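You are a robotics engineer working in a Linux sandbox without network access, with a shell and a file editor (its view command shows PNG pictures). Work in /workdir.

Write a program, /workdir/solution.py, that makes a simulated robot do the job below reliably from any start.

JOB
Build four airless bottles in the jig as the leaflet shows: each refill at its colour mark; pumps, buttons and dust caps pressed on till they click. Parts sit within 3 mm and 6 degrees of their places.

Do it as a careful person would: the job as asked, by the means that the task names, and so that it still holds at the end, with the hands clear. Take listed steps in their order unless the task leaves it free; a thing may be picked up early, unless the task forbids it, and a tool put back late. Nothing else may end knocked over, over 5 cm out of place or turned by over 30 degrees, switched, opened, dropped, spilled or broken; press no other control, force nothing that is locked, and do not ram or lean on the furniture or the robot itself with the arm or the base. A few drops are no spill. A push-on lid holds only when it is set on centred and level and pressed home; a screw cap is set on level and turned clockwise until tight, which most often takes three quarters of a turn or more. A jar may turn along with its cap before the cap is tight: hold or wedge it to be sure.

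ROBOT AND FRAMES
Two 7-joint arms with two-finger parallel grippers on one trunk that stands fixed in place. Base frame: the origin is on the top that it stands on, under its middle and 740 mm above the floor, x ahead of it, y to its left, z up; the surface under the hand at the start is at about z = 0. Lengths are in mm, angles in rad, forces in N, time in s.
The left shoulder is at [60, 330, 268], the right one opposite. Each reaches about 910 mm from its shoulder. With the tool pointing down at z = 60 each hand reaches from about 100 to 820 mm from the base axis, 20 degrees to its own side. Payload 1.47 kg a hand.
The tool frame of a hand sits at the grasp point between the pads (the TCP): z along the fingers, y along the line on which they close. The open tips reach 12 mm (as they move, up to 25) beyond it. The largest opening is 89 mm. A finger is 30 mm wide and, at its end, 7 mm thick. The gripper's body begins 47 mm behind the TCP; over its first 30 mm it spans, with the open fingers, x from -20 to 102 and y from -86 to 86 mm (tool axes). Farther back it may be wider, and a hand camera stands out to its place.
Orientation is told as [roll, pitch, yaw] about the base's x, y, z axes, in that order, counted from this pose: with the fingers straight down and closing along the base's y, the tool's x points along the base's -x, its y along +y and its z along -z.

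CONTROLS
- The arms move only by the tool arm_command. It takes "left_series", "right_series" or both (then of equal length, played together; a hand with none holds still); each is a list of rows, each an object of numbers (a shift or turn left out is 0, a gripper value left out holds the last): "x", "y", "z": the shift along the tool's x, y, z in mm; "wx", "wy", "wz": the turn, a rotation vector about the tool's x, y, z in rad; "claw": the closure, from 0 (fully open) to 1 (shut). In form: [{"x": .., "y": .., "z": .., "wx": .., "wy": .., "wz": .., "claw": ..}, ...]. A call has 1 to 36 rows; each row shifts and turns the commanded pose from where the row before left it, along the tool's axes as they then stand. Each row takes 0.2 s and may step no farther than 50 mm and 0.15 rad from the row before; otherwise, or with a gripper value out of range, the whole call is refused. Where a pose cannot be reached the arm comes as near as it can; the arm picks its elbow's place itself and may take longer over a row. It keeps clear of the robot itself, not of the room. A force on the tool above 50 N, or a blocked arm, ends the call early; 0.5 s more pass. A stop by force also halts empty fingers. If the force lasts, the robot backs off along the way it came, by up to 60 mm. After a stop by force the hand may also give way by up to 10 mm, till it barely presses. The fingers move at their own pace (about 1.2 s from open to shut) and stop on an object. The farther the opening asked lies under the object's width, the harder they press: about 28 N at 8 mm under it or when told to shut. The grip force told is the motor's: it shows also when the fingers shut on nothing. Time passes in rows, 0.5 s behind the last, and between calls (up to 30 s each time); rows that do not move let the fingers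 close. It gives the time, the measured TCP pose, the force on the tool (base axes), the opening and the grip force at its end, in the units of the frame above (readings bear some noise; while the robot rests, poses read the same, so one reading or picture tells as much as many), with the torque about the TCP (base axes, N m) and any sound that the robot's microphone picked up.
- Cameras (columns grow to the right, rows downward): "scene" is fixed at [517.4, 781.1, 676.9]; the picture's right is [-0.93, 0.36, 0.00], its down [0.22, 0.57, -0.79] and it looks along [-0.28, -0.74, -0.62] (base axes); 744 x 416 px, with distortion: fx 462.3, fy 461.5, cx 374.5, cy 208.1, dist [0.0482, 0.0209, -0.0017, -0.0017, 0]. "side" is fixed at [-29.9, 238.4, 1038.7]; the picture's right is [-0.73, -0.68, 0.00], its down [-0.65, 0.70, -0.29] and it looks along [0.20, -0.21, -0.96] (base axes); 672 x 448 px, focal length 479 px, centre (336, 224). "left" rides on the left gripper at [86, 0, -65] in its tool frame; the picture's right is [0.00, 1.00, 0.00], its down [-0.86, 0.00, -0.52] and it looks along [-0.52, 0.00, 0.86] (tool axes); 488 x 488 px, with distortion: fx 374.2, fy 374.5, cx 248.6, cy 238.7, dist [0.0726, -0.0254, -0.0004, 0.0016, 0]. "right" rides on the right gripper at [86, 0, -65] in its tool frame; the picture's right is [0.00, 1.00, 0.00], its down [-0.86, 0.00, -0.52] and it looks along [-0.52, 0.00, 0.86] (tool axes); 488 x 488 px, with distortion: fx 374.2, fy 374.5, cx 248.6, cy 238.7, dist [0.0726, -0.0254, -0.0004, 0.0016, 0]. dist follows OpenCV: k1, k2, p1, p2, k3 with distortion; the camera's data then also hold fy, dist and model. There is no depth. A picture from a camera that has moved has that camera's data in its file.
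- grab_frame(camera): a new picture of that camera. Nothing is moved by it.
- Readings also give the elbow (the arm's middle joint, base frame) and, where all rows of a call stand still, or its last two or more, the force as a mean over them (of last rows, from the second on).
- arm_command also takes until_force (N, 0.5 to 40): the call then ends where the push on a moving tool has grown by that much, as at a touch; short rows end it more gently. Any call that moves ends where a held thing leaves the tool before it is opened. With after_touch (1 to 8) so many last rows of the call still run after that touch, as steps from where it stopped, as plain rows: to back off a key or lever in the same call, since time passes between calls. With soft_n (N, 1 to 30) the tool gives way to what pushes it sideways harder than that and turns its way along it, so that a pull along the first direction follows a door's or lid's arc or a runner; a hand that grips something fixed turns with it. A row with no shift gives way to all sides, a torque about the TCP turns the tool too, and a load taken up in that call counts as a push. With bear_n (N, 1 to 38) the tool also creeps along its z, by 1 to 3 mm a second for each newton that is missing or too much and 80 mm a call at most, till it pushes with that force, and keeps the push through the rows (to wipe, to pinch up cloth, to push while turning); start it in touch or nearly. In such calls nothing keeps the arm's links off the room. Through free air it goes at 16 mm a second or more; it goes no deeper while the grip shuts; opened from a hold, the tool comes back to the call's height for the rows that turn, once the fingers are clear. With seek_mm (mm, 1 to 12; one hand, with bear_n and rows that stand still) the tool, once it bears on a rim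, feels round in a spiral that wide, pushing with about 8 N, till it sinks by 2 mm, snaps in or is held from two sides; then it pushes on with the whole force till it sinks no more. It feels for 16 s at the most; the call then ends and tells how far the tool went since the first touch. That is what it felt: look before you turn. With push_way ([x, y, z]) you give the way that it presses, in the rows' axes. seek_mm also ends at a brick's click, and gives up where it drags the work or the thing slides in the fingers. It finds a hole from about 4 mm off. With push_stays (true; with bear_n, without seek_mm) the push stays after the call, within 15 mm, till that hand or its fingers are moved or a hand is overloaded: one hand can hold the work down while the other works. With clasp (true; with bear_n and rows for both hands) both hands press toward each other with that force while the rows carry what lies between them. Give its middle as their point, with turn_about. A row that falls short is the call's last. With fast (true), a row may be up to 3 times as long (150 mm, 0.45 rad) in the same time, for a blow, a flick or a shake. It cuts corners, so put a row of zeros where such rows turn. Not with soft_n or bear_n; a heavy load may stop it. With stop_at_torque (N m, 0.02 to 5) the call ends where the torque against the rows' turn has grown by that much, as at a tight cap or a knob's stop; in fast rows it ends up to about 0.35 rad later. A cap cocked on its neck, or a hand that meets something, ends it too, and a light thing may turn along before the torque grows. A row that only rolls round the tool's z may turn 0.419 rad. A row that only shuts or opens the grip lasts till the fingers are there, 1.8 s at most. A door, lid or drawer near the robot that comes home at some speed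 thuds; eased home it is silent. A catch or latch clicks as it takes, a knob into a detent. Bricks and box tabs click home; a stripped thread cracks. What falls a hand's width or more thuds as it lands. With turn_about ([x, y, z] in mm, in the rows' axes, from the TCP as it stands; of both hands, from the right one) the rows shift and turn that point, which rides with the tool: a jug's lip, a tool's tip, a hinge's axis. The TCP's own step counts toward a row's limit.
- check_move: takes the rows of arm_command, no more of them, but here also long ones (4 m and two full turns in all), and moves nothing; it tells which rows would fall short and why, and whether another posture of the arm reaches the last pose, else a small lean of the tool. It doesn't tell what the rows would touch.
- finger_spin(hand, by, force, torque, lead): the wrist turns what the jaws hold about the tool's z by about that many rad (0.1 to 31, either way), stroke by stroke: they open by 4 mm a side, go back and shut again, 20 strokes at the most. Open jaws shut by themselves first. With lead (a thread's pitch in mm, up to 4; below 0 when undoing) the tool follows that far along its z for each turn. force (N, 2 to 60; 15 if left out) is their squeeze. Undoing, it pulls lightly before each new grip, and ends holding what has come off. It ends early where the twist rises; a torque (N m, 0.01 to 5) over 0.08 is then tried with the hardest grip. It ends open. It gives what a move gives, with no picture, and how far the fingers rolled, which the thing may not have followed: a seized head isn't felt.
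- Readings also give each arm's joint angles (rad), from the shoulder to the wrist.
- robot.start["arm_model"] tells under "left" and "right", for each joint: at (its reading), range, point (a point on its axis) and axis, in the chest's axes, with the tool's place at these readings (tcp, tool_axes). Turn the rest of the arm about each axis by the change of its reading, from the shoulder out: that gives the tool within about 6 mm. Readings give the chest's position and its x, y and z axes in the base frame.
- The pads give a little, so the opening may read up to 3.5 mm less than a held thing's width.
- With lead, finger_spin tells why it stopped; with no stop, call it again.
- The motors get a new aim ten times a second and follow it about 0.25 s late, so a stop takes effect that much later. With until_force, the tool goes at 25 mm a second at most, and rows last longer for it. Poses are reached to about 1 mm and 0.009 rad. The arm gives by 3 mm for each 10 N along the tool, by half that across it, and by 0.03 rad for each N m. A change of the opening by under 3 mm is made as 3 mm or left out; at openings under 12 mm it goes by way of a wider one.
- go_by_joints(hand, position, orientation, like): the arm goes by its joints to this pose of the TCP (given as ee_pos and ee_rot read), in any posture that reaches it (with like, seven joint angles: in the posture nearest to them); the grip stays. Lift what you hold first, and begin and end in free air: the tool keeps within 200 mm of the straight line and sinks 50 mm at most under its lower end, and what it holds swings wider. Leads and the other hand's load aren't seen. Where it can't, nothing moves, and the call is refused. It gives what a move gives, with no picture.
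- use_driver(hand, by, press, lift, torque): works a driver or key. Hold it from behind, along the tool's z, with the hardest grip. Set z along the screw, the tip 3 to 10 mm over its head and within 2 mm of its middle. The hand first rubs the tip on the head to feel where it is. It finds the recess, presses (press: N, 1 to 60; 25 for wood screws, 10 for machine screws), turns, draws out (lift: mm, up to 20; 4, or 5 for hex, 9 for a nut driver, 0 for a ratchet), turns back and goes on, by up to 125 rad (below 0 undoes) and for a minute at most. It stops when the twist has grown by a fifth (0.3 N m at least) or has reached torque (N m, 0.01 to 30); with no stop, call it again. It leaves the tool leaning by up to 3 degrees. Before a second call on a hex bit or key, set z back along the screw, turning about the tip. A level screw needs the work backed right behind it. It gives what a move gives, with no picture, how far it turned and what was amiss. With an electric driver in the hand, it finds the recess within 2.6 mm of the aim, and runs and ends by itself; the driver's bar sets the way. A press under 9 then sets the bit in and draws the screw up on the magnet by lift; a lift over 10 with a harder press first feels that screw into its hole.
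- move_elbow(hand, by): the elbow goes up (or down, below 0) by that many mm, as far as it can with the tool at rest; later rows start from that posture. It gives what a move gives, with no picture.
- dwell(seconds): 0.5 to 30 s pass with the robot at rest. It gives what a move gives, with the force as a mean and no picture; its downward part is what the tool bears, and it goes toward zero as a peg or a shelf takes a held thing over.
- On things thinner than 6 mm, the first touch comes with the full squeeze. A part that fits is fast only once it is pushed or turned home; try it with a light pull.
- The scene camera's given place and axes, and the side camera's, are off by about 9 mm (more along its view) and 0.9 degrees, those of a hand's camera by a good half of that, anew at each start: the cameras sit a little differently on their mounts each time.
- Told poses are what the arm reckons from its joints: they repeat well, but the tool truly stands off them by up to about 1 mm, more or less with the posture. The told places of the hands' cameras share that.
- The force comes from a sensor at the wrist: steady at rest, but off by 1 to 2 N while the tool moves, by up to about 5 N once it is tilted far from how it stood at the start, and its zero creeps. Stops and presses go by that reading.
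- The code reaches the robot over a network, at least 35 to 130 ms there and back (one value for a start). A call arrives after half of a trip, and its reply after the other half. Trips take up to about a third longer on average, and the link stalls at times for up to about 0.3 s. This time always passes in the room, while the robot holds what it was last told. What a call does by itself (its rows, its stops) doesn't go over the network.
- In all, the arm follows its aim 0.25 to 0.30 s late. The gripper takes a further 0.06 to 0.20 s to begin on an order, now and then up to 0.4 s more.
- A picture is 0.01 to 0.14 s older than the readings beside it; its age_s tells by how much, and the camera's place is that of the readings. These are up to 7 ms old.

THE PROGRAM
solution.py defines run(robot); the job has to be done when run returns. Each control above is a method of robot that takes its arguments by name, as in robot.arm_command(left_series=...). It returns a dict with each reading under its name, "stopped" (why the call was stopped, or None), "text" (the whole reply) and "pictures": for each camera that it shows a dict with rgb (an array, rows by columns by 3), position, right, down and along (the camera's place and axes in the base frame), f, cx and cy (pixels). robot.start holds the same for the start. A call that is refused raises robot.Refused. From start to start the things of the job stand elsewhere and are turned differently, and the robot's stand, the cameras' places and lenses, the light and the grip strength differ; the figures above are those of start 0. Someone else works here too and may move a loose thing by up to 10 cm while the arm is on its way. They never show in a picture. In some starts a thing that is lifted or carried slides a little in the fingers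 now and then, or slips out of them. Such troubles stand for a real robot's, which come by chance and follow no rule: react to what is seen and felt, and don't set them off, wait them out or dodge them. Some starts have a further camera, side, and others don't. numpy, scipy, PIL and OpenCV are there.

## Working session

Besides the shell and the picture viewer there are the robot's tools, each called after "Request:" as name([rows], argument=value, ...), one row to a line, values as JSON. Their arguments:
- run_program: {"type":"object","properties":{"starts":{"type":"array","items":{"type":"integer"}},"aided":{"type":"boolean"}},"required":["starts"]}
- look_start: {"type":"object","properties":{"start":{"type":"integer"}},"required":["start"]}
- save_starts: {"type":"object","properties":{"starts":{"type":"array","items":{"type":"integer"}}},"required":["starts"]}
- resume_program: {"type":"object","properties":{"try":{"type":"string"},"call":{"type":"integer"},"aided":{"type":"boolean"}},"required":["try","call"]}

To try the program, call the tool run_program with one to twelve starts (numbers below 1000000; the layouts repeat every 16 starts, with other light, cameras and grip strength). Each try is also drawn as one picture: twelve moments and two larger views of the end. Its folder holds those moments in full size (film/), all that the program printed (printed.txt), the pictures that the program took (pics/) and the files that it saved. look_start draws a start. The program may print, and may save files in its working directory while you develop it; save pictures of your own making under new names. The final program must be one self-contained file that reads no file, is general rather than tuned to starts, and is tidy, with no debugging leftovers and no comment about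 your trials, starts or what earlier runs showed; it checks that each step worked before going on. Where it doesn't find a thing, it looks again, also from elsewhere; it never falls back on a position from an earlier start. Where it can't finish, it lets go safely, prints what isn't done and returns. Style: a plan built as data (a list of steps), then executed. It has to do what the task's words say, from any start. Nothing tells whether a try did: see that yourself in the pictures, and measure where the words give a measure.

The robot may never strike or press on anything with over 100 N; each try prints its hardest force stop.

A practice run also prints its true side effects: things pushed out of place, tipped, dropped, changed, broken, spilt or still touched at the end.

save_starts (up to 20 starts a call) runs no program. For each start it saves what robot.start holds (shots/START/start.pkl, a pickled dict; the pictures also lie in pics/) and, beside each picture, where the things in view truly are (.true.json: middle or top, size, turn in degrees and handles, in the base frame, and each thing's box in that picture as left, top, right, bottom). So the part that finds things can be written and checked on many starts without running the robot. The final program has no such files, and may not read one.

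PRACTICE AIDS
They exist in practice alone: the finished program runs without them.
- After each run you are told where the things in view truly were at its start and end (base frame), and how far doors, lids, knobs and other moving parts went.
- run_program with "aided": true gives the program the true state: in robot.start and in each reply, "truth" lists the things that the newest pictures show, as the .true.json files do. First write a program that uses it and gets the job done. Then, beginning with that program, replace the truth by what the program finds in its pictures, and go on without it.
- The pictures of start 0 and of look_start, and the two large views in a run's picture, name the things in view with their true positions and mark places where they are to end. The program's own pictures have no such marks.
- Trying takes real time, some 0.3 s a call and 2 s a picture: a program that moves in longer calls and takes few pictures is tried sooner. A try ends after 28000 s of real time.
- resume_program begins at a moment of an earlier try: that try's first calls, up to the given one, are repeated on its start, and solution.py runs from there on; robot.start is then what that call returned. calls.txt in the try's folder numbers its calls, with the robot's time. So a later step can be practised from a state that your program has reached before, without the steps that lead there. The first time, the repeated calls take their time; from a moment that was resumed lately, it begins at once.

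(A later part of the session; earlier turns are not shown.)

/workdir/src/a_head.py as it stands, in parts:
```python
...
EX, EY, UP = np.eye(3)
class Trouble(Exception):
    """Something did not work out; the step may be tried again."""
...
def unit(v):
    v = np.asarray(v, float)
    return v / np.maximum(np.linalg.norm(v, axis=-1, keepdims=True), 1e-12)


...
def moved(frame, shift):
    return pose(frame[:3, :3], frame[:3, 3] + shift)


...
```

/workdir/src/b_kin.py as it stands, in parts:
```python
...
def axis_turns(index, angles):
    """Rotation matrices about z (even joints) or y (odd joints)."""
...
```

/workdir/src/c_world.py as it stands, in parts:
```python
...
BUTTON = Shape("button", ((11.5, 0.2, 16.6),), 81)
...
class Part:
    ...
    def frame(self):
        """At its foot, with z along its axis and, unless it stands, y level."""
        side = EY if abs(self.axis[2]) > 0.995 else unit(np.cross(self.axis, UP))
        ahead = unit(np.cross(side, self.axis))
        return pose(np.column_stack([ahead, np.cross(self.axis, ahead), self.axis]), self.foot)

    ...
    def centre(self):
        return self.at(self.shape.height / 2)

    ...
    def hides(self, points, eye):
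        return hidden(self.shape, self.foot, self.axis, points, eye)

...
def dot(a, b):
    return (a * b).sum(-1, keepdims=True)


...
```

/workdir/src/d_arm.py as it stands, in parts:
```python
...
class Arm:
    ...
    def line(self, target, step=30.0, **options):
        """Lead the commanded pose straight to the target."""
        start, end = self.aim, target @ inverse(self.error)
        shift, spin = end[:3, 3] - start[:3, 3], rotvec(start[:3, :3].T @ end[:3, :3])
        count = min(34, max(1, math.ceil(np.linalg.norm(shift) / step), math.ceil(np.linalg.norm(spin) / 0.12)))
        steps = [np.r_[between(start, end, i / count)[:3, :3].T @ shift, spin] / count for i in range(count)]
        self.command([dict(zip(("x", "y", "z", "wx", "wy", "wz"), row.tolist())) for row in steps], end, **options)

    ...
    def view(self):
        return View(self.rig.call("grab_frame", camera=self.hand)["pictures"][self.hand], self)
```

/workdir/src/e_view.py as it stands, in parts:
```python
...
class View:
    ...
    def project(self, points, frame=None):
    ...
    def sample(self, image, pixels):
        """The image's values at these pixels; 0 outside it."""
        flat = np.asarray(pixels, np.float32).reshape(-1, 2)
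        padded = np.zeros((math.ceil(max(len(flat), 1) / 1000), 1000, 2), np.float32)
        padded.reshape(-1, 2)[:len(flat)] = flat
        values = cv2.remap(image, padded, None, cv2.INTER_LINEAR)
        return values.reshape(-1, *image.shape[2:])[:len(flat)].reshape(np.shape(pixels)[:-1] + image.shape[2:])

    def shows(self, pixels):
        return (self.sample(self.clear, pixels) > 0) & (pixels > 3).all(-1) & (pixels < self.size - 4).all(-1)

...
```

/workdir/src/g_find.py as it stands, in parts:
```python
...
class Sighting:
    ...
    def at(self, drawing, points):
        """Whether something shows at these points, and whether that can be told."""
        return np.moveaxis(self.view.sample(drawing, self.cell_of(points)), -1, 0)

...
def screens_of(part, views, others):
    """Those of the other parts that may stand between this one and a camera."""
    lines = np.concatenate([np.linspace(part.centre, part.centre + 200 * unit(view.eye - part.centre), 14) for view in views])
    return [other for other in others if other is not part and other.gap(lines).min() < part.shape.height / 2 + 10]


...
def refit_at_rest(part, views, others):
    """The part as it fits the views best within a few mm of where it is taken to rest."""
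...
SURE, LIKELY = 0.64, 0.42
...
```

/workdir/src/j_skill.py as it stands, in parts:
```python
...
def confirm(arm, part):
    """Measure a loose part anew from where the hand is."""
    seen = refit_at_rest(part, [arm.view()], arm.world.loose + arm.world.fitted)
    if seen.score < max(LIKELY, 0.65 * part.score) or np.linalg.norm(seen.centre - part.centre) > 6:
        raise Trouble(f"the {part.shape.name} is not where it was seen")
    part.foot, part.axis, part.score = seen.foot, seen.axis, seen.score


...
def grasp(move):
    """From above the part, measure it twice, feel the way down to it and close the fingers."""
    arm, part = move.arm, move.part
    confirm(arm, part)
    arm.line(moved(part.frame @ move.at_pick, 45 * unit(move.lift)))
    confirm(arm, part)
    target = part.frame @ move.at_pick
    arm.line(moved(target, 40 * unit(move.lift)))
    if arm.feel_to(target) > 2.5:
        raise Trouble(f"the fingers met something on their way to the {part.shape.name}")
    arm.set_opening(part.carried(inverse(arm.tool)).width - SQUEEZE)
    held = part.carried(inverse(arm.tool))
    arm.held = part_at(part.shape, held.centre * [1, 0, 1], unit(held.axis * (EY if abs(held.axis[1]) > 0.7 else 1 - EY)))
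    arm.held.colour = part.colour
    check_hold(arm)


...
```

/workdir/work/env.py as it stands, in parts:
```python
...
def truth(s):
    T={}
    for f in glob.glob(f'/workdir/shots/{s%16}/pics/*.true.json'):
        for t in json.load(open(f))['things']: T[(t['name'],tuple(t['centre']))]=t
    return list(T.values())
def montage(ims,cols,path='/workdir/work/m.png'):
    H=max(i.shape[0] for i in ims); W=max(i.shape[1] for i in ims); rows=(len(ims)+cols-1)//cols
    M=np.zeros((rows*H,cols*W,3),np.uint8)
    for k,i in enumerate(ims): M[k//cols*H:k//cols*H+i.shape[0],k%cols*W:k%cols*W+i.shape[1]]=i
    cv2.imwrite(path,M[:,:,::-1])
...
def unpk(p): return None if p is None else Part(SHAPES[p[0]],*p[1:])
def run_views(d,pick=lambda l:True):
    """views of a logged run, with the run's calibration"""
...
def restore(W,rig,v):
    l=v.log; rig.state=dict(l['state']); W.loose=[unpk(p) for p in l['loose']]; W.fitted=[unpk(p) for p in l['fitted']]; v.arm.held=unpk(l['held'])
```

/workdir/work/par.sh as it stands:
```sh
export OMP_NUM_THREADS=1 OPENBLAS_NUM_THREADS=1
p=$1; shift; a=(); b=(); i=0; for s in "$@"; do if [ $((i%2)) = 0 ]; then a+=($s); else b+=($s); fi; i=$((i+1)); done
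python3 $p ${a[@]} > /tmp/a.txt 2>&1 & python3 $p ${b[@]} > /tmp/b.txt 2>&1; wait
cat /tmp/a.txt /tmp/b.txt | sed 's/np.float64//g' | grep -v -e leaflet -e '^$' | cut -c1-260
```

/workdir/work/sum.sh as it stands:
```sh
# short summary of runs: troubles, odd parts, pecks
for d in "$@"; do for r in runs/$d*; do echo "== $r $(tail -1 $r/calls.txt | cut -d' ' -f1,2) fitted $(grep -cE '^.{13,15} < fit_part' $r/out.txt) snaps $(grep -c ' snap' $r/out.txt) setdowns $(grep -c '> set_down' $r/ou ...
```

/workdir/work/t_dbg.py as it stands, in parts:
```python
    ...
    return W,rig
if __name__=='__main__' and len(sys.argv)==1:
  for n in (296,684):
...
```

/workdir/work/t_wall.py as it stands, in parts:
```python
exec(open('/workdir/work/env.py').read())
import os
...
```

Request:
run_program(starts=[29,45,61,33,34,35])

```text
start 29: the program ran to its end; ended at 1277 s after 890 calls; force stops 0; side effects: none; picture: runs/029_start29/film.png
truly, at the start (base frame, mm): outer shell middle [159.0, 212.0, 47.0], turned -34.0 degrees; serum refill middle [360.0, 448.0, 50.0], turned 28.0 degrees; outer shell middle [344.0, 116.0, 47.0], turned 35.0 degrees; serum refill middle [97.0, 413.0, 13.0], turned 93.0 degrees; outer shell middle [309.0, 239.0, 47.0], turned 55.0 degrees; serum refill middle [440.0, 449.0, 50.0], turned 79.0 degrees; outer shell middle [239.0, 348.0, 47.0], turned -22.0 degrees; serum refill middle [265.0, 419.0, 50.0], turned -87.0 degrees; airless pump middle [207.0, -46.0, 28.0], turned -52.0 degrees; push button middle [113.0, 53.0, 9.0], turned 116.0 degrees; dust cap middle [118.0, -173.0, 17.0], turned 149.0 degrees; airless pump middle [341.0, 61.0, 28.0], turned -89.0 degrees; push button middle [411.0, -73.0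, 19.0], turned -95.0 degrees; dust cap middle [230.0, -232.0, 27.0], turned 170.0 degrees; airless pump middle [428.0, 272.0, 28.0], turned 171.0 degrees; push button middle [415.0, -224.0, 19.0], turned 161.0 degrees
truly, at the end (base frame, mm): outer shell middle [239.0, 139.0, 53.0], turned -90.0 degrees; serum refill middle [239.0, 263.0, 60.0], turned 0.0 degrees; outer shell middle [241.0, 77.0, 53.0], turned 65.0 degrees; serum refill middle [240.0, 202.0, 60.0], turned 29.0 degrees; outer shell middle [239.0, 201.0, 53.0], turned 55.0 degrees; serum refill middle [239.0, 139.0, 60.0], turned -23.0 degrees; outer shell middle [239.0, 263.0, 53.0], turned -6.0 degrees; serum refill middle [240.0, 77.0, 60.0], turned 176.0 degrees; airless pump middle [239.0, 139.0, 108.0], turned -38.0 degrees; push button middle [241.0, 77.0, 128.0], turned 56.0 degrees; dust cap middle [241.0, 77.0, 125.0], turned 14.0 degrees; airless pump middle [241.0, 77.0, 108.0], turned -13.0 degrees; push button middle [239.0, 139.0, 128.0], turned -64.0 degrees; dust cap middle [239.0, 139.0, 125.0], turned -99.0 degrees; airless pump middle [239.0, 201.0, 108.0], turned 126.0 degrees; push button middle [239.0, 263.0, 128.0], turned -178.0 degrees
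fit the refill of bottle 1: the left arm was stopped in row 5 (left hand): the held thing left the tool; the commanded pose is now the measured one
fit the button of bottle 4: the button is not in the fingers

start 45: the program ran to its end; ended at 1104 s after 740 calls; force stops 0; side effects: none; picture: runs/029_start45/film.png
truly, at the start (base frame, mm): outer shell middle [159.0, 212.0, 47.0], turned -34.0 degrees; serum refill middle [360.0, 448.0, 50.0], turned 28.0 degrees; outer shell middle [344.0, 116.0, 47.0], turned 35.0 degrees; serum refill middle [97.0, 413.0, 13.0], turned 93.0 degrees; outer shell middle [309.0, 239.0, 47.0], turned 55.0 degrees; serum refill middle [440.0, 449.0, 50.0], turned 79.0 degrees; outer shell middle [239.0, 348.0, 47.0], turned -22.0 degrees; serum refill middle [265.0, 419.0, 50.0], turned -87.0 degrees; airless pump middle [207.0, -46.0, 28.0], turned -52.0 degrees; push button middle [113.0, 53.0, 9.0], turned 116.0 degrees; dust cap middle [118.0, -173.0, 17.0], turned 149.0 degrees; airless pump middle [341.0, 61.0, 28.0], turned -89.0 degrees; push button middle [411.0, -73.0, 19.0], turned -95.0 degrees; dust cap middle [230.0, -232.0, 27.0], turned 171.0 degrees; airless pump middle [428.0, 272.0, 28.0], turned 171.0 degrees; push button middle [415.0, -224.0, 19.0], turned 161.0 degrees
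truly, at the end (base frame, mm): outer shell middle [240.0, 138.0, 53.0], turned -80.0 degrees; serum refill middle [239.0, 263.0, 60.0], turned -32.0 degrees; outer shell middle [240.0, 76.0, 53.0], turned 35.0 degrees; serum refill middle [241.0, 200.0, 60.0], turned -77.0 degrees; outer shell middle [240.0, 200.0, 53.0], turned 54.0 degrees; serum refill middle [239.0, 139.0, 60.0], turned 37.0 degrees; outer shell middle [240.0, 262.0, 53.0], turned -37.0 degrees; serum refill middle [239.0, 76.0, 60.0], turned -99.0 degrees; airless pump middle [240.0, 138.0, 108.0], turned -68.0 degrees; push button middle [240.0, 76.0, 128.0], turned 41.0 degrees; dust cap middle [240.0, 76.0, 125.0], turned -137.0 degrees; airless pump middle [240.0, 76.0, 108.0], turned -119.0 degrees; push button middle [240.0, 138.0, 128.0], turned -65.0 degrees; dust cap middle [240.0, 138.0, 125.0], turned -115.0 degrees; airless pump middle [240.0, 200.0, 108.0], turned 154.0 degrees; push button middle [240.0, 262.0, 128.0], turned -154.0 degrees

start 61: the program ran to its end; ended at 1151 s after 752 calls; force stops 0; side effects: none; picture: runs/029_start61/film.png
truly, at the start (base frame, mm): outer shell middle [159.0, 212.0, 47.0], turned -34.0 degrees; serum refill middle [360.0, 448.0, 50.0], turned 28.0 degrees; outer shell middle [344.0, 116.0, 47.0], turned 35.0 degrees; serum refill middle [97.0, 413.0, 13.0], turned 93.0 degrees; outer shell middle [309.0, 239.0, 47.0], turned 55.0 degrees; serum refill middle [440.0, 449.0, 50.0], turned 79.0 degrees; outer shell middle [239.0, 348.0, 47.0], turned -22.0 degrees; serum refill middle [265.0, 419.0, 50.0], turned -87.0 degrees; airless pump middle [207.0, -46.0, 28.0], turned -52.0 degrees; push button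 middle [113.0, 53.0, 9.0], turned 116.0 degrees; dust cap middle [118.0, -173.0, 17.0], turned 149.0 degrees; airless pump middle [341.0, 61.0, 28.0], turned -89.0 degrees; push button middle [411.0, -73.0, 19.0], turned -95.0 degrees; dust cap middle [230.0, -232.0, 27.0], turned 170.0 degrees; airless pump middle [428.0, 272.0, 28.0], turned 171.0 degrees; push button middle [415.0, -224.0, 19.0], turned 161.0 degrees
truly, at the end (base frame, mm): outer shell middle [240.0, 139.0, 53.0], turned -3.0 degrees; serum refill middle [240.0, 264.0, 60.0], turned -34.0 degrees; outer shell middle [241.0, 78.0, 53.0], turned 35.0 degrees; serum refill middle [241.0, 201.0, 60.0], turned 47.0 degrees; outer shell middle [241.0, 201.0, 53.0], turned 86.0 degrees; serum refill middle [240.0, 139.0, 60.0], turned 52.0 degrees; outer shell middle [240.0, 263.0, 53.0], turned 6.0 degrees; serum refill middle [241.0, 78.0, 60.0], turned -130.0 degrees; airless pump middle [240.0, 139.0, 108.0], turned -22.0 degrees; push button middle [241.0, 78.0, 128.0], turned 56.0 degrees; dust cap middle [241.0, 78.0, 125.0], turned -91.0 degrees; airless pump middle [241.0, 78.0, 108.0], turned -89.0 degrees; push button middle [240.0, 139.0, 128.0], turned -35.0 degrees; dust cap middle [240.0, 139.0, 125.0], turned -145.0 degrees; airless pump middle [241.0, 201.0, 108.0], turned 142.0 degrees; push button middle [240.0, 263.0, 128.0], turned -170.0 degrees

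start 33: the program ran to its end; ended at 1004 s after 721 calls; force stops 0; side effects: none; picture: runs/029_start33/film.png
truly, at the start (base frame, mm): outer shell middle [164.0, 224.0, 37.0], turned 137.0 degrees; serum refill middle [382.0, 229.0, 50.0], turned 14.0 degrees; outer shell middle [370.0, -178.0, 47.0], turned -26.0 degrees; serum refill middle [238.0, 230.0, 50.0], turned 159.0 degrees; outer shell middle [390.0, -81.0, 47.0], turned -91.0 degrees; serum refill middle [431.0, 203.0, 50.0], turned -144.0 degrees; outer shell middle [414.0, 142.0, 47.0], turned -18.0 degrees; serum refill middle [330.0, 241.0, 50.0], turned -96.0 degrees; airless pump middle [206.0, -39.0, 28.0], turned -164.0 degrees; push button middle [207.0, -269.0, 19.0], turned 104.0 degrees; dust cap middle [196.0, -473.0, 27.0], turned -114.0 degrees; airless pump middle [391.0, 58.0, 28.0], turned 77.0 degrees; push button middle [371.0, -473.0, 19.0], turned -151.0 degrees; dust cap middle [492.0, -472.0, 27.0], turned 173.0 degrees; airless pump middle [428.0, -129.0, 28.0], turned 79.0 degrees; push button middle [495.0, -340.0, 19.0], turned 60.0 degrees
truly, at the end (base frame, mm): outer shell middle [290.0, 14.0, 53.0], turned 91.0 degrees; serum refill middle [291.0, 14.0, 60.0], turned 43.0 degrees; outer shell middle [291.0, -173.0, 53.0], turned 1.0 degrees; serum refill middle [291.0, -50.0, 60.0], turned 174.0 degrees; outer shell middle [291.0, -111.0, 53.0], turned -92.0 degrees; serum refill middle [291.0, -111.0, 60.0], turned -171.0 degrees; outer shell middle [291.0, -49.0, 53.0], turned -18.0 degrees; serum refill middle [291.0, -173.0, 60.0], turned -125.0 degrees; airless pump middle [291.0, -111.0, 108.0], turned 166.0 degrees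; push button middle [291.0, -173.0, 128.0], turned -91.0 degrees; airless pump middle [291.0, -49.0, 108.0], turned 63.0 degrees; push button middle [290.0, 14.0, 128.0], turned -61.0 degrees; dust cap middle [290.0, 14.0, 125.0], turned -112.0 degrees; airless pump middle [291.0, -173.0, 108.0], turned 64.0 degrees; push button middle [291.0, -111.0, 128.0], turned 74.0 degrees; dust cap middle [291.0, -111.0, 125.0], turned 59.0 degrees
fit the shell of bottle 1: the left arm was stopped in row 5 (left hand): the held thing left the tool; the commanded pose is now the measured one
fit the dust cap of bottle 1: the dust cap is not where it was seen

start 34: the program ran to its end; ended at 950 s after 701 calls; force stops 0; side effects: none; picture: runs/029_start34/film.png
truly, at the start (base frame, mm): outer shell middle [255.0, 382.0, 47.0], turned -180.0 degrees; serum refill middle [346.0, 282.0, 50.0], turned 162.0 degrees; outer shell middle [324.0, 220.0, 47.0], turned -90.0 degrees; serum refill middle [163.0, 263.0, 40.0], turned 154.0 degrees; outer shell middle [444.0, 154.0, 47.0], turned 52.0 degrees; serum refill middle [434.0, 299.0, 50.0], turned 149.0 degrees; outer shell middle [372.0, 16.0, 47.0], turned -116.0 degrees; serum refill middle [317.0, 344.0, 50.0], turned -81.0 degrees; airless pump middle [172.0, -52.0, 23.0], turned 6.0 degrees; push button middle [207.0, -378.0, 19.0], turned -105.0 degrees; dust cap middle [189.0, -294.0, 27.0], turned -23.0 degrees; airless pump middle [485.0, 14.0, 28.0], turned 99.0 degrees; push button middle [324.0, -331.0, 19.0], turned -99.0 degrees; dust cap middle [433.0, -396.0, 27.0], turned 114.0 degrees; airless pump middle [452.0, -127.0, 28.0], turned 174.0 degrees; push button middle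 [375.0, -206.0, 19.0], turned -147.0 degrees
truly, at the end (base frame, mm): outer shell middle [290.0, 113.0, 53.0], turned 121.0 degrees; serum refill middle [291.0, 113.0, 60.0], turned -155.0 degrees; outer shell middle [291.0, 51.0, 53.0], turned -120.0 degrees; serum refill middle [291.0, 50.0, 60.0], turned 35.0 degrees; outer shell middle [291.0, -11.0, 53.0], turned 50.0 degrees; serum refill middle [291.0, -11.0, 60.0], turned 29.0 degrees; outer shell middle [290.0, -73.0, 53.0], turned -150.0 degrees; serum refill middle [290.0, -73.0, 60.0], turned -158.0 degrees; airless pump middle [290.0, 113.0, 108.0], turned -113.0 degrees; push button middle [290.0, 113.0, 128.0], turned 136.0 degrees; dust cap middle [291.0, -11.0, 125.0], turned -69.0 degrees; airless pump middle [291.0, 51.0, 108.0], turned 99.0 degrees; push button middle [291.0, -11.0, 128.0], turned -70.0 degrees; dust cap middle [290.0, 113.0, 125.0], turned -141.0 degrees; airless pump middle [290.0, -73.0, 108.0], turned -171.0 degrees; push button middle [290.0, -73.0, 128.0], turned -177.0 degrees
fit the shell of bottle 3: the left arm was stopped in row 5 (left hand): the held thing left the tool; the commanded pose is now the measured one

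start 35: the program ran to its end; ended at 976 s after 654 calls; force stops 0; side effects: none; picture: runs/029_start35/film.png
truly, at the start (base frame, mm): outer shell middle [158.0, 268.0, 37.0], turned -130.0 degrees; serum refill middle [405.0, 374.0, 50.0], turned 26.0 degrees; outer shell middle [378.0, 186.0, 47.0], turned 174.0 degrees; serum refill middle [175.0, 407.0, 40.0], turned -157.0 degrees; outer shell middle [447.0, 127.0, 47.0], turned 80.0 degrees; serum refill middle [490.0, 371.0, 50.0], turned -73.0 degrees; outer shell middle [385.0, 270.0, 47.0], turned 45.0 degrees; serum refill middle [343.0, 392.0, 50.0], turned 12.0 degrees; airless pump middle [167.0, 104.0, 22.0], turned 139.0 degrees; push button middle [205.0, 25.0, 19.0], turned -67.0 degrees; dust cap middle [251.0, -272.0, 27.0], turned -115.0 degrees; airless pump middle [482.0, 9.0, 28.0], turned -127.0 degrees; push button middle [349.0, -130.0, 19.0], turned -159.0 degrees; dust cap middle [406.0, -264.0, 27.0], turned 81.0 degrees; airless pump middle [394.0, 14.0, 28.0], turned -106.0 degrees; push button middle [345.0, -205.0, 19.0], turned -4.0 degrees
truly, at the end (base frame, mm): outer shell middle [290.0, 212.0, 53.0], turned -56.0 degrees; serum refill middle [290.0, 212.0, 60.0], turned -22.0 degrees; outer shell middle [290.0, 26.0, 53.0], turned 158.0 degrees; serum refill middle [289.0, 150.0, 60.0], turned -6.0 degrees; outer shell middle [290.0, 88.0, 53.0], turned 4.0 degrees; serum refill middle [290.0, 88.0, 60.0], turned -72.0 degrees; outer shell middle [290.0, 151.0, 53.0], turned -28.0 degrees; serum refill middle [289.0, 26.0, 60.0], turned -60.0 degrees; airless pump middle [290.0, 212.0, 108.0], turned 58.0 degrees; push button middle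 [290.0, 26.0, 128.0], turned 129.0 degrees; dust cap middle [290.0, 88.0, 125.0], turned -56.0 degrees; airless pump middle [290.0, 151.0, 108.0], turned -126.0 degrees; push button middle [290.0, 88.0, 128.0], turned -129.0 degrees; dust cap middle [290.0, 151.0, 125.0], turned 111.0 degrees; airless pump middle [290.0, 88.0, 108.0], turned -135.0 degrees; push button middle [290.0, 212.0, 128.0], turned -4.0 degrees
```

```bash
cd /workdir && bash work/sum.sh 029; cp -r src snap/src_c6b; grep -n -B14 -A3 "check_hold\|the button is not in the fingers" runs/029_start29/out.txt | grep -v find_parts | cut -c1-190 | head -24;  grep -B8 -A1 "confirm Trouble" runs/029_start33/out.txt | cut -c1-190 | head -12
```

```text
== runs/029_start29 887 1277.3 fitted 22 snaps 12 setdowns 3 refused 3
[ 200 290.0] ! the left arm was the held thing left the tool
[ 318 467.8] ! pick NoWay the left arm fell short of its aim 
[ 622 895.3] ! the button is not in the fingers 
== runs/029_start33 719 1004.0 fitted 22 snaps 12 setdowns 0 refused 2
[ 96 146.4] ! the left arm was the held thing left the tool
[ 544 753.5] ! the dust cap is not where it was seen 
== runs/029_start34 698 949.7 fitted 21 snaps 12 setdowns 0 refused 3
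[ 144 213.9] ! the left arm was the held thing left the tool
[ 613 847.5] < feel_way_in [0.9 0. 0. ] 0.0s
[ 651 894.0] < feel_way_in [0.9 0. 0. ] 0.0s
== runs/029_start35 652 976.4 fitted 20 snaps 12 setdowns 1 refused 2
== runs/029_start45 739 1103.5 fitted 20 snaps 12 setdowns 3 refused 1
[ 242 387.4] ! pick NoWay the left arm fell short of its aim 
== runs/029_start61 752 1150.5 fitted 20 snaps 12 setdowns 3 refused 0
[ 246 405.6] ! pick NoWay the left arm fell short of its aim 
728-[ 607  871.1]  > choose_move  button[240.  263.6 127.3](0.00)
729-[ 607  871.1]  < choose_move [Move(left button[ 415.  -224.3   18.3](0.76[ 0.  -0.3]) -> button[240.  263.6 127.3](0.00) pitch 0 open 41.0 toolz [ 0.  0. -1.]) True]  1.6s
730-[ 607  871.1]  > pick Move(left button[ 415.  -224.3   18.3](0.76[ 0.  -0.3]) -> button[240.  263.6 127.3](0.00) pitch 0 open 41.0 toolz [ 0.  0. -1.])
731-[ 614  884.7]       . l 1  [ 415.2 -224.7  133.8] F [-0.9 -0.4 -0.1] w 40.7   
732-[ 614  884.7]   > confirm left button[ 415.  -224.3   18.3](0.76[ 0.  -0.3])
733-[ 615  884.7]   < confirm None button[ 416.  -223.    18.3](0.83[ 0.  -0.3]) 0.1s
734-[ 616  885.8]       . l 2  [ 416.4 -223.8   85.3] F [-0.8  0.   0.3] w 40.7   
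735-[ 616  885.8]   > confirm left button[ 416.  -223.    18.3](0.83[ 0.  -0.3])
736-[ 617  885.8]   < confirm None button[ 411.6 -223.2   18.3](0.86[ 0.  -0.3]) 0.1s
737-[ 618  886.7]       . l 1  [ 411.2 -223.7   79.5] F [-0.7  0.1 -0.3] w 40.7   
738-[ 619  891.2]       . l 20 {'until_force': 4.0} [ 411.8 -223.2   39.5] F [-0.8 -0.2 -0.3] w 40.7   
739-[ 620  892.4]       . l 1  [ 411.8 -223.2   39.4] F [-0.8 -0.3 -0.2] w 14.1   
740-[ 621  893.8]       . l 1  [ 411.8 -223.2   39.4] F [-0.9 -0.2 -0.2] w 40.7   
741-[ 622  895.3]       . l 5  [ 414.7 -224.3  134.1] F [-0.7  0.1 -0.8] w 40.7   
742:[ 622  895.3]  ! pick Trouble the button is not in the fingers 
743:[ 622  895.3] ! fit_part Trouble the button is not in the fingers 
744-[ 625  900.8] > fit_part_after_mishap  button 3
745-[ 670  956.1]  > take_stock  []
[ 536  744.1]  > choose_move  dust cap[ 290.7 -173.5  124.4](0.00)
[ 536  744.1]  < choose_move [Move(right dust cap[ 378.7 -342.7   26.4](0.82[ 0.9 -0.9]) -> dust cap[ 290.7 -173.5  124.4](0.00) pitch 0 open 51.2 toolz [ 0.  0. -1.]) True]  0.5s
[ 536  744.1]  > pick Move(right dust cap[ 378.7 -342.7   26.4](0.82[ 0.9 -0.9]) -> dust cap[ 290.7 -173.5  124.4](0.00) pitch 0 open 51.2 toolz [ 0.  0. -1.])
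[ 539  750.1]       . r 1  [ 378.6 -342.4  143.5] F [ 0.5 -0.4  0.1] w 50.7   
[ 539  750.1]   > confirm right dust cap[ 378.7 -342.7   26.4](0.82[ 0.9 -0.9])
[ 540  750.1]   < confirm None dust cap[ 378.5 -342.5   26.4](0.84[ 0.9 -0.9]) 0.1s
[ 541  751.3]       . r 2  [ 378.2 -342.7   93.8] F [ 0.4 -0.2 -0.3] w 50.7   
[ 541  751.3]   > confirm right dust cap[ 378.5 -342.5   26.4](0.84[ 0.9 -0.9])
[ 542  751.3]   ! confirm Trouble the dust cap is not where it was seen 
[ 543  752.3]       . r 1  [ 377.9 -343.    93.6] F [ 0.2 -0.4 -0.2] w 50.7   
```

```bash
cd /workdir && python3 - <<'E'
p='/workdir/src/j_skill.py'; s=open(p).read()
s=s.replace('''    """Measure a loose part anew from where the hand is."""''','''    """Measure a loose part anew from where the hand is; returns how far it was off."""''')
s=s.replace('''    if seen.score < max(LIKELY, 0.65 * part.score) or np.linalg.norm(seen.centre - part.centre) > 6:
        raise Trouble(f"the {part.shape.name} is not where it was seen")
    part.foot, part.axis, part.score = seen.foot, seen.axis, seen.score
''','''    off = np.linalg.norm(seen.centre - part.centre)
    if seen.score < max(LIKELY, 0.65 * part.score) or off > 6:
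        raise Trouble(f"the {part.shape.name} is not where it was seen")
    part.foot, part.axis, part.score = seen.foot, seen.axis, seen.score
    return off
''')
s=s.replace('''    """From above the part, measure it twice, feel the way down to it and close the fingers."""
    arm, part = move.arm, move.part
    confirm(arm, part)
    arm.line(moved(part.frame @ move.at_pick, 45 * unit(move.lift)))
    confirm(arm, part)
''','''    """From above the part, measure it till two looks agree, feel the way down to it and close the fingers."""
    arm, part = move.arm, move.part
    confirm(arm, part)
    for _ in range(4):
        arm.line(moved(part.frame @ move.at_pick, 45 * unit(move.lift)))
        if confirm(arm, part) < 1.6:
            break
    else:
        raise Trouble(f"the {part.shape.name} doesn't keep still")
''')
open(p,'w').write(s)
E
cat > work/v_noz.py <<'E'
exec(open('/workdir/work/env.py').read())
def unroll(v,p,k=1):
    A,H=np.meshgrid(np.radians(np.arange(-180,180,1.)),np.arange(18,-1,-.25)); n=np.stack([np.cos(A),np.sin(A),0*A],-1)
    P=p.foot+11.5*n+H[...,None]*UP; px=v.project(P.reshape(-1,3)).reshape(A.shape+(2,)).astype(np.float32)
    im=cv2.remap(np.ascontiguousarray(v.rgb),px[...,0],px[...,1],cv2.INTER_CUBIC); c=(unit(v.eye-P)*n).sum(-1)
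    im[c<0.05]=0; return im,c.max(),np.linalg.norm(v.eye-p.centre)
if __name__=='__main__':
  ims=[]
  for run,s in (('029_start33',1),('029_start34',2),('029_start35',3)):
    W,rig,V=run_views(run,lambda l:l['n']<85 or 'confirm' in l['stack']); restore(W,rig,[v for v in V if v.n>85][0])
    for t in [t for t in truth(s) if t['name']=='push button'][:2]:
        p=min(W.loose,key=lambda p:np.linalg.norm(p.centre-t['centre']))
        S=[v for v in V if v.shows(v.project(p.centre[None]))[0] and (v.n<85 or any(np.linalg.norm(unpk(q).centre-p.centre)<5 for q in v.log['loose']))]
        n=np.array([np.cos(np.radians(t['yaw'])),np.sin(np.radians(t['yaw'])),0])
        S.sort(key=lambda v:-np.hypot(*(v.eye-p.centre)[:2])/np.linalg.norm(v.eye-p.centre)**2)
        for v in S[:6]:
            im,c,d=unroll(v,p); im[:8,int(t['yaw']+180)%360]=(255,0,0); cv2.putText(im,f"{d:.0f} {c:.2f}",(2,70),0,.4,(0,255,0)); ims.append(im)
        ims+=[np.zeros_like(im)]*(6-len(S[:6]))
  montage(ims,3)
E
python3 work/v_noz.py
```

```text
(no output)
```

View /workdir/work/m.png

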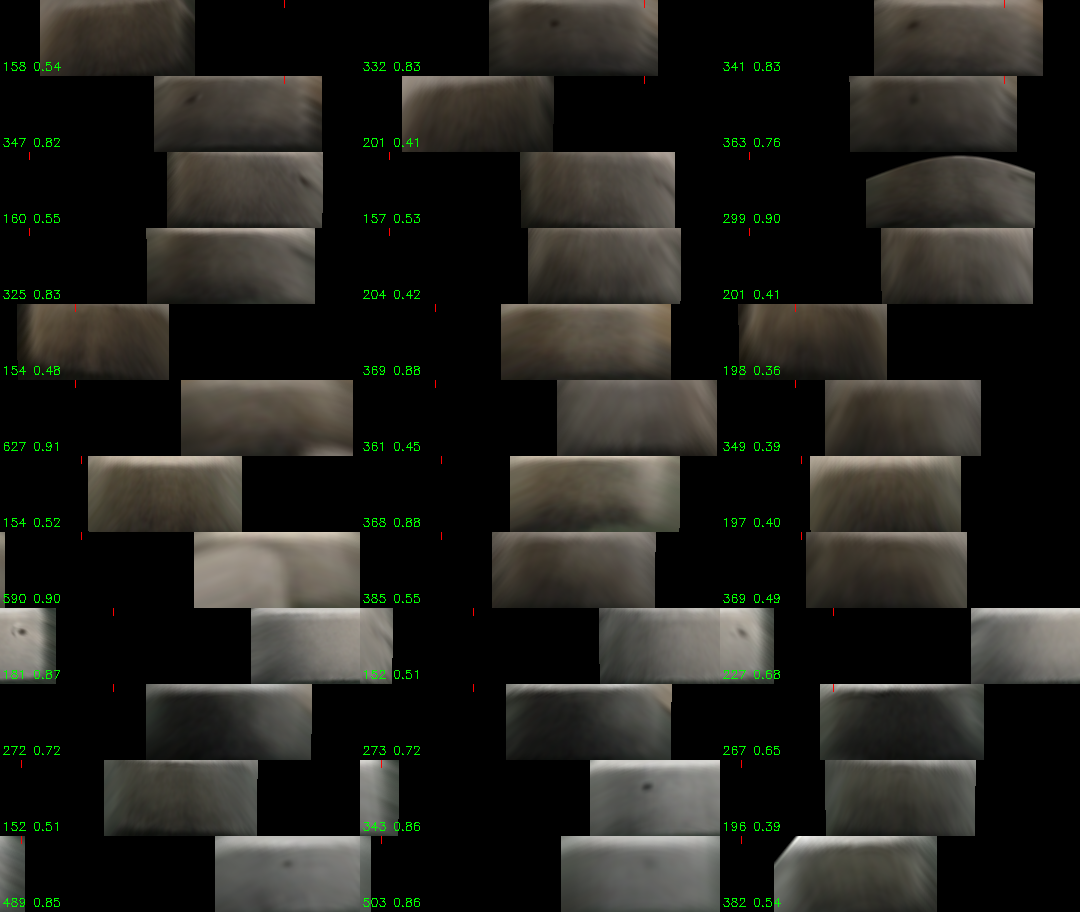

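```bash
cd /workdir; sed -n 1,125p src/e_view.py
```

```text
# -------------------------------------------------------------------------------------- pictures

# The least tint of each colour, as the logarithms of green over red and of green over blue.
COLOURS = {"blue": (0.22, -0.23), "yellow": (-0.11, 0.7), "green": (0.27, 0.21), "pink": (-0.34, -0.11)}


def is_coloured(tones, colour):
    least = np.array(COLOURS[colour])
    along = tones[..., 1:] @ unit(least)
    return (along > np.linalg.norm(least)) & (along > 0.9 * np.linalg.norm(tones[..., 1:], axis=-1))


def opponents(image):
    """Brightness, green against red and green against blue, a little smoothed."""
    return np.dstack([cv2.GaussianBlur(image @ np.full(3, 1 / 3, np.float32), (0, 0), 0.7), cv2.GaussianBlur(image[..., [1, 1]] - image[..., [0, 2]], (0, 0), 1.1)])


def layer(compute):
    """An image derived from a view's picture, kept for the latest few views only."""
    return property(lru_cache(maxsize=8)(compute))


class View:
    """A picture with its camera. For a hand's camera, the pose follows that arm's calibration."""

    def __init__(self, picture, arm=None):
        self.arm, self.rgb = arm, np.ascontiguousarray(picture["rgb"], np.uint8)
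        axes = np.column_stack([picture["right"], picture["down"], picture["along"]])
        self.told = pose(Rotation.from_matrix(axes).as_matrix(), picture["position"])
        self.focal = np.array([picture["f"], picture.get("fy", picture["f"])])
        self.middle = np.array([picture["cx"], picture["cy"]])
        self.dist = np.array(picture.get("dist", np.zeros(5)), float)
        self.size = np.array(self.rgb.shape[1::-1])
        self.clear, self.frame = np.ones(self.rgb.shape[:2], np.uint8), self.told
        if arm is not None:
            self.joints, self.opening, self.robot_balls = arm.reading("joint angles"), arm.opening, arm.balls_in_sight()
            self.follow_calibration()

    def tool_with(self, slack):
        return self.told @ inverse(CAMERA_MOUNT) @ tool_error(self.arm.hand, self.joints, slack)

    def follow_calibration(self):
        self.tool = self.tool_with(self.arm.slack)
        self.frame = self.tool @ self.arm.mount
        self.hide_robot(1.5)

    @property
    def eye(self):
        return self.frame[:3, 3]

    def project(self, points, frame=None):
        local = place(inverse(self.frame if frame is None else frame), points)
        x, y = np.moveaxis(local[..., :2] / np.maximum(local[..., 2:], 1), -1, 0)
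        k1, k2, p1, p2, k3 = self.dist
        r2 = np.minimum(x * x + y * y, 1.5)
        gain = 1 + r2 * (k1 + r2 * (k2 + r2 * k3))
        bent = np.stack([x * gain + 2 * p1 * x * y + p2 * (r2 + 2 * x * x), y * gain + p1 * (r2 + 2 * y * y) + 2 * p2 * x * y], -1)
        return np.clip(bent * self.focal + self.middle, -5000, 5000)

    def rays(self, pixels):
        matrix = np.array([[self.focal[0], 0, self.middle[0]], [0, self.focal[1], self.middle[1]], [0, 0, 1]])
        flat = cv2.undistortPoints(np.array(pixels, float).reshape(-1, 1, 2), matrix, self.dist).reshape(-1, 2)
        return np.column_stack([flat, np.ones(len(flat))]) @ self.frame[:3, :3].T

    def on_level(self, pixels, height):
        rays = self.rays(pixels)
        return self.eye + rays * ((height - self.eye[2]) / np.minimum(rays[:, 2], -1e-3))[:, None]

    def sample(self, image, pixels):
        """The image's values at these pixels; 0 outside it."""
        flat = np.asarray(pixels, np.float32).reshape(-1, 2)
        padded = np.zeros((math.ceil(max(len(flat), 1) / 1000), 1000, 2), np.float32)
        padded.reshape(-1, 2)[:len(flat)] = flat
        values = cv2.remap(image, padded, None, cv2.INTER_LINEAR)
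        return values.reshape(-1, *image.shape[2:])[:len(flat)].reshape(np.shape(pixels)[:-1] + image.shape[2:])

    def shows(self, pixels):
        return (self.sample(self.clear, pixels) > 0) & (pixels > 3).all(-1) & (pixels < self.size - 4).all(-1)

    def paint(self, image, points, value):
        """Fill the outline of a convex body."""
        points = np.asarray(points, float)
        points = points[place(inverse(self.frame), points)[:, 2] > 5]
        if len(points) > 2:
            cv2.fillConvexPoly(image, cv2.convexHull(np.round(8 * self.project(points)).astype(np.int32)), value, shift=3)

    def paint_box(self, image, frame, low, high, margin=0.0):
        self.paint(image, place(frame, list(itertools.product(*zip(np.subtract(low, margin), np.add(high, margin))))), 0)

    def hide_robot(self, margin):
        self.clear[:] = 1
        tip, half = tip_reach(self.opening), self.opening / 2
        for side, (width, thick, low, high) in itertools.product((-1, 1), ((15.5, 7, 39, 0), (15.5, 14, 39, 11), (9, 22, 60, 33))):
            inner, outer = sorted((side * half, side * (half + thick)))
            self.paint_box(self.clear, self.tool, (-width, inner, tip - low), (width, outer, tip - high), margin)
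        for *centre, radius in self.robot_balls:
            if unit(centre - self.eye) @ self.frame[:3, 2] > 0.3:
                self.paint(self.clear, circle(np.array(centre), unit(centre - self.eye), 1.08 * radius + 2, 16)[0], 0)

    @layer
    def shades(self):
        return opponents(self.rgb.astype(np.float32)) * np.float32([1, 3, 3])

    @layer
    def tones(self):
        return opponents(np.log(self.rgb.astype(np.float32) + 8))

    @layer
    def level(self):
        return cv2.GaussianBlur(self.shades[..., 0], (0, 0), 5) + 8

    @layer
    def edge_field(self):
        """Edge strength with the doubled angle of its normal, as two layers."""
        dx, dy = (cv2.Sobel(self.shades, cv2.CV_32F, *order) / (8 * self.level[..., None]) for order in ((1, 0), (0, 1)))
        power = (dx * dx + dy * dy).sum(-1)
        tensor = np.dstack([(dx * dx - dy * dy).sum(-1), 2 * (dx * dy).sum(-1)])
        strongest = cv2.dilate(power, np.ones((5, 5)))
        return tensor / (strongest + 0.03 ** 2)[..., None]

    def edges(self, pixels, normals, reach):
        """For each pixel, how far along its normal the likeliest edge lies, and how strong that is (0 to 1)."""
        steps = np.arange(-math.ceil(reach) - 1.5, math.ceil(reach) + 1.6, 0.5)
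```

```bash
cd /workdir && python3 - <<'E'
p='/workdir/src/g_find.py'; s=open(p).read()
s+='''

NOZZLE_HEIGHTS = (11.2, 11.9, 12.6)


def nozzle_in(button, view, others):
    """How dark the plainest dot is that the view shows on a button's side, and at what angle in the button's frame."""
    seen, angles = refit_at_rest(button, [view], others), np.radians(np.arange(360))
    outward = axis_turns(0, angles)[:, :, 0] @ button.frame[:3, :3].T
    points = np.array([seen.at(height) + BUTTON.radius * outward for height in NOZZLE_HEIGHTS])
    pixels, ring = view.project(points), 3 * axis_turns(0, np.arange(4) * np.pi / 4)[:, None, None, :2, 0]
    around = (view.sample(view.tones, pixels + ring) + view.sample(view.tones, pixels - ring))[..., 0].min(0) / 2
    shown = view.shows(pixels) & (dot(unit(view.eye - points), outward)[..., 0] > 0.3) & (seen.score > LIKELY)
    for other in screens_of(button, [view], others):
        shown &= ~other.hides(points, view.eye)
    darkness = ((around - view.sample(view.tones, pixels)[..., 0]) * shown).max(0)
    return darkness.max(), angles[darkness.argmax()]
'''
open(p,'w').write(s)
E
cat > work/t_noz.py <<'E'
exec(open('/workdir/work/env.py').read())
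hit,miss,false=[],[],[]
for run in sys.argv[1:]:
    s=int(run.split('start')[1]); W,rig,V=run_views(run,lambda l:l['n']<85 or 'confirm' in l['stack'] or 'look_round' in l['stack']); restore(W,rig,[v for v in V if 'confirm' in v.log['stack']][0])
    for t in [t for t in truth(s) if t['name']=='push button' and t['tilt']<3]:
        p=min(W.loose,key=lambda p:np.linalg.norm(p.centre-t['centre'])); a=np.radians(t['yaw']-90); n=np.array([np.cos(a),np.sin(a),0])
        for v in V:
            d=np.linalg.norm(v.eye-p.centre)
            if d>300 or not v.shows(v.project(p.centre[None]))[0] or not (v.n<85 or any(np.linalg.norm(unpk(q).centre-p.centre)<3 for q in v.log['loose'])): continue
            k,b=nozzle_in(p,v,W.loose); w=p.frame[:3,:3]@[np.cos(b),np.sin(b),0]; e=np.degrees((np.arctan2(w[1],w[0])-a+np.pi)%(2*np.pi)-np.pi); f=unit(v.eye-p.at(12)-11.5*n)@n
            (hit if abs(e)<12 and k>0 else miss if f>.35 else false).append((round(float(k),3),round(e),round(f,2),round(d),s))
print('hit',*sorted(hit)); print('miss',*sorted(miss)); print('false',len(false),*sorted(false)[-6:])
E
bash work/par.sh work/t_noz.py 029_start33 029_start34 029_start35 029_start61 027_start31 027_start32 026_start20 026_start22 026_start26 026_start28 026_start30 024_start24 024_start27 024_start9 025_start5 >/dev/null; cat /tmp/a.txt /tmp/b.txt | sed 's/np.float64//g; s/[(),]//g; s/\( [0-9]*\) \(0\.[0-9]\{3\} \)/\1 | \2/g'
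```

```text
hit 0.052 3 0.28 182 30 | 0.057 -4 0.27 160 33 | 0.074 -2 0.35 245 30 | 0.095 -4 0.39 245 5 | 0.097 0 0.45 264 27 | 0.106 -3 0.41 272 5 | 0.113 1 0.63 266 30 | 0.124 0 0.36 205 27 | 0.136 -2 0.49 220 31 | 0.143 -6 0.31 243 30 | 0.167 0 0.56 240 35 | 0.174 1 0.31 197 20 | 0.195 1 0.39 227 35 | 0.205 -6 0.4 271 5 | 0.245 0 0.33 195 5 | 0.252 2 0.37 149 26 | 0.256 -3 0.33 154 20 | 0.259 -1 0.56 167 31 | 0.276 -1 0.54 207 27 0.28 2 0.44 225 33 | 0.292 1 0.47 161 27 | 0.295 -2 0.59 280 26 | 0.302 0 0.66 272 30 | 0.319 -1 0.83 294 30 | 0.337 -2 0.71 261 30 | 0.346 1 0.44 213 5 0.4 1 0.51 181 35 | 0.417 1 0.41 154 20 | 0.477 0 0.44 151 5 | 0.493 0 0.8 237 5 | 0.508 0 0.8 235 5 | 0.512 -1 0.6 184 5 | 0.613 -1 0.61 184 5
miss
false 109 | 0.082 148 -0.64 266 35 | 0.091 -81 -0.24 290 30 | 0.111 148 -0.68 272 35 | 0.117 -22 0.16 244 30 | 0.124 179 -0.44 257 35 | 0.137 149 -0.68 273 35
hit 0.063 -9 0.29 189 9 | 0.112 0 0.53 269 22 | 0.149 0 0.38 197 28 | 0.183 0 0.36 204 22 | 0.236 2 0.29 157 22 0.26 -2 0.46 238 22 | 0.272 -2 0.72 288 22 | 0.292 1 0.6 238 22 | 0.307 -1 0.46 160 22 | 0.347 0 0.46 205 28 | 0.394 -1 0.6 229 28 | 0.428 0 0.51 154 28 | 0.776 0 0.62 219 24 | 0.876 0 0.73 229 24 | 0.885 0 0.73 228 24 | 0.924 0 0.73 229 24 1.112 0 0.81 175 24
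miss 0.029 28 0.84 272 61 | 0.034 52 0.76 299 61
false 102 | 0.097 -162 -0.7 299 24 0.1 -153 -0.61 190 24 | 0.102 -110 0.28 264 61 | 0.105 153 -0.76 277 32 | 0.108 149 -0.54 285 32 | 0.121 -131 0.04 249 24
```

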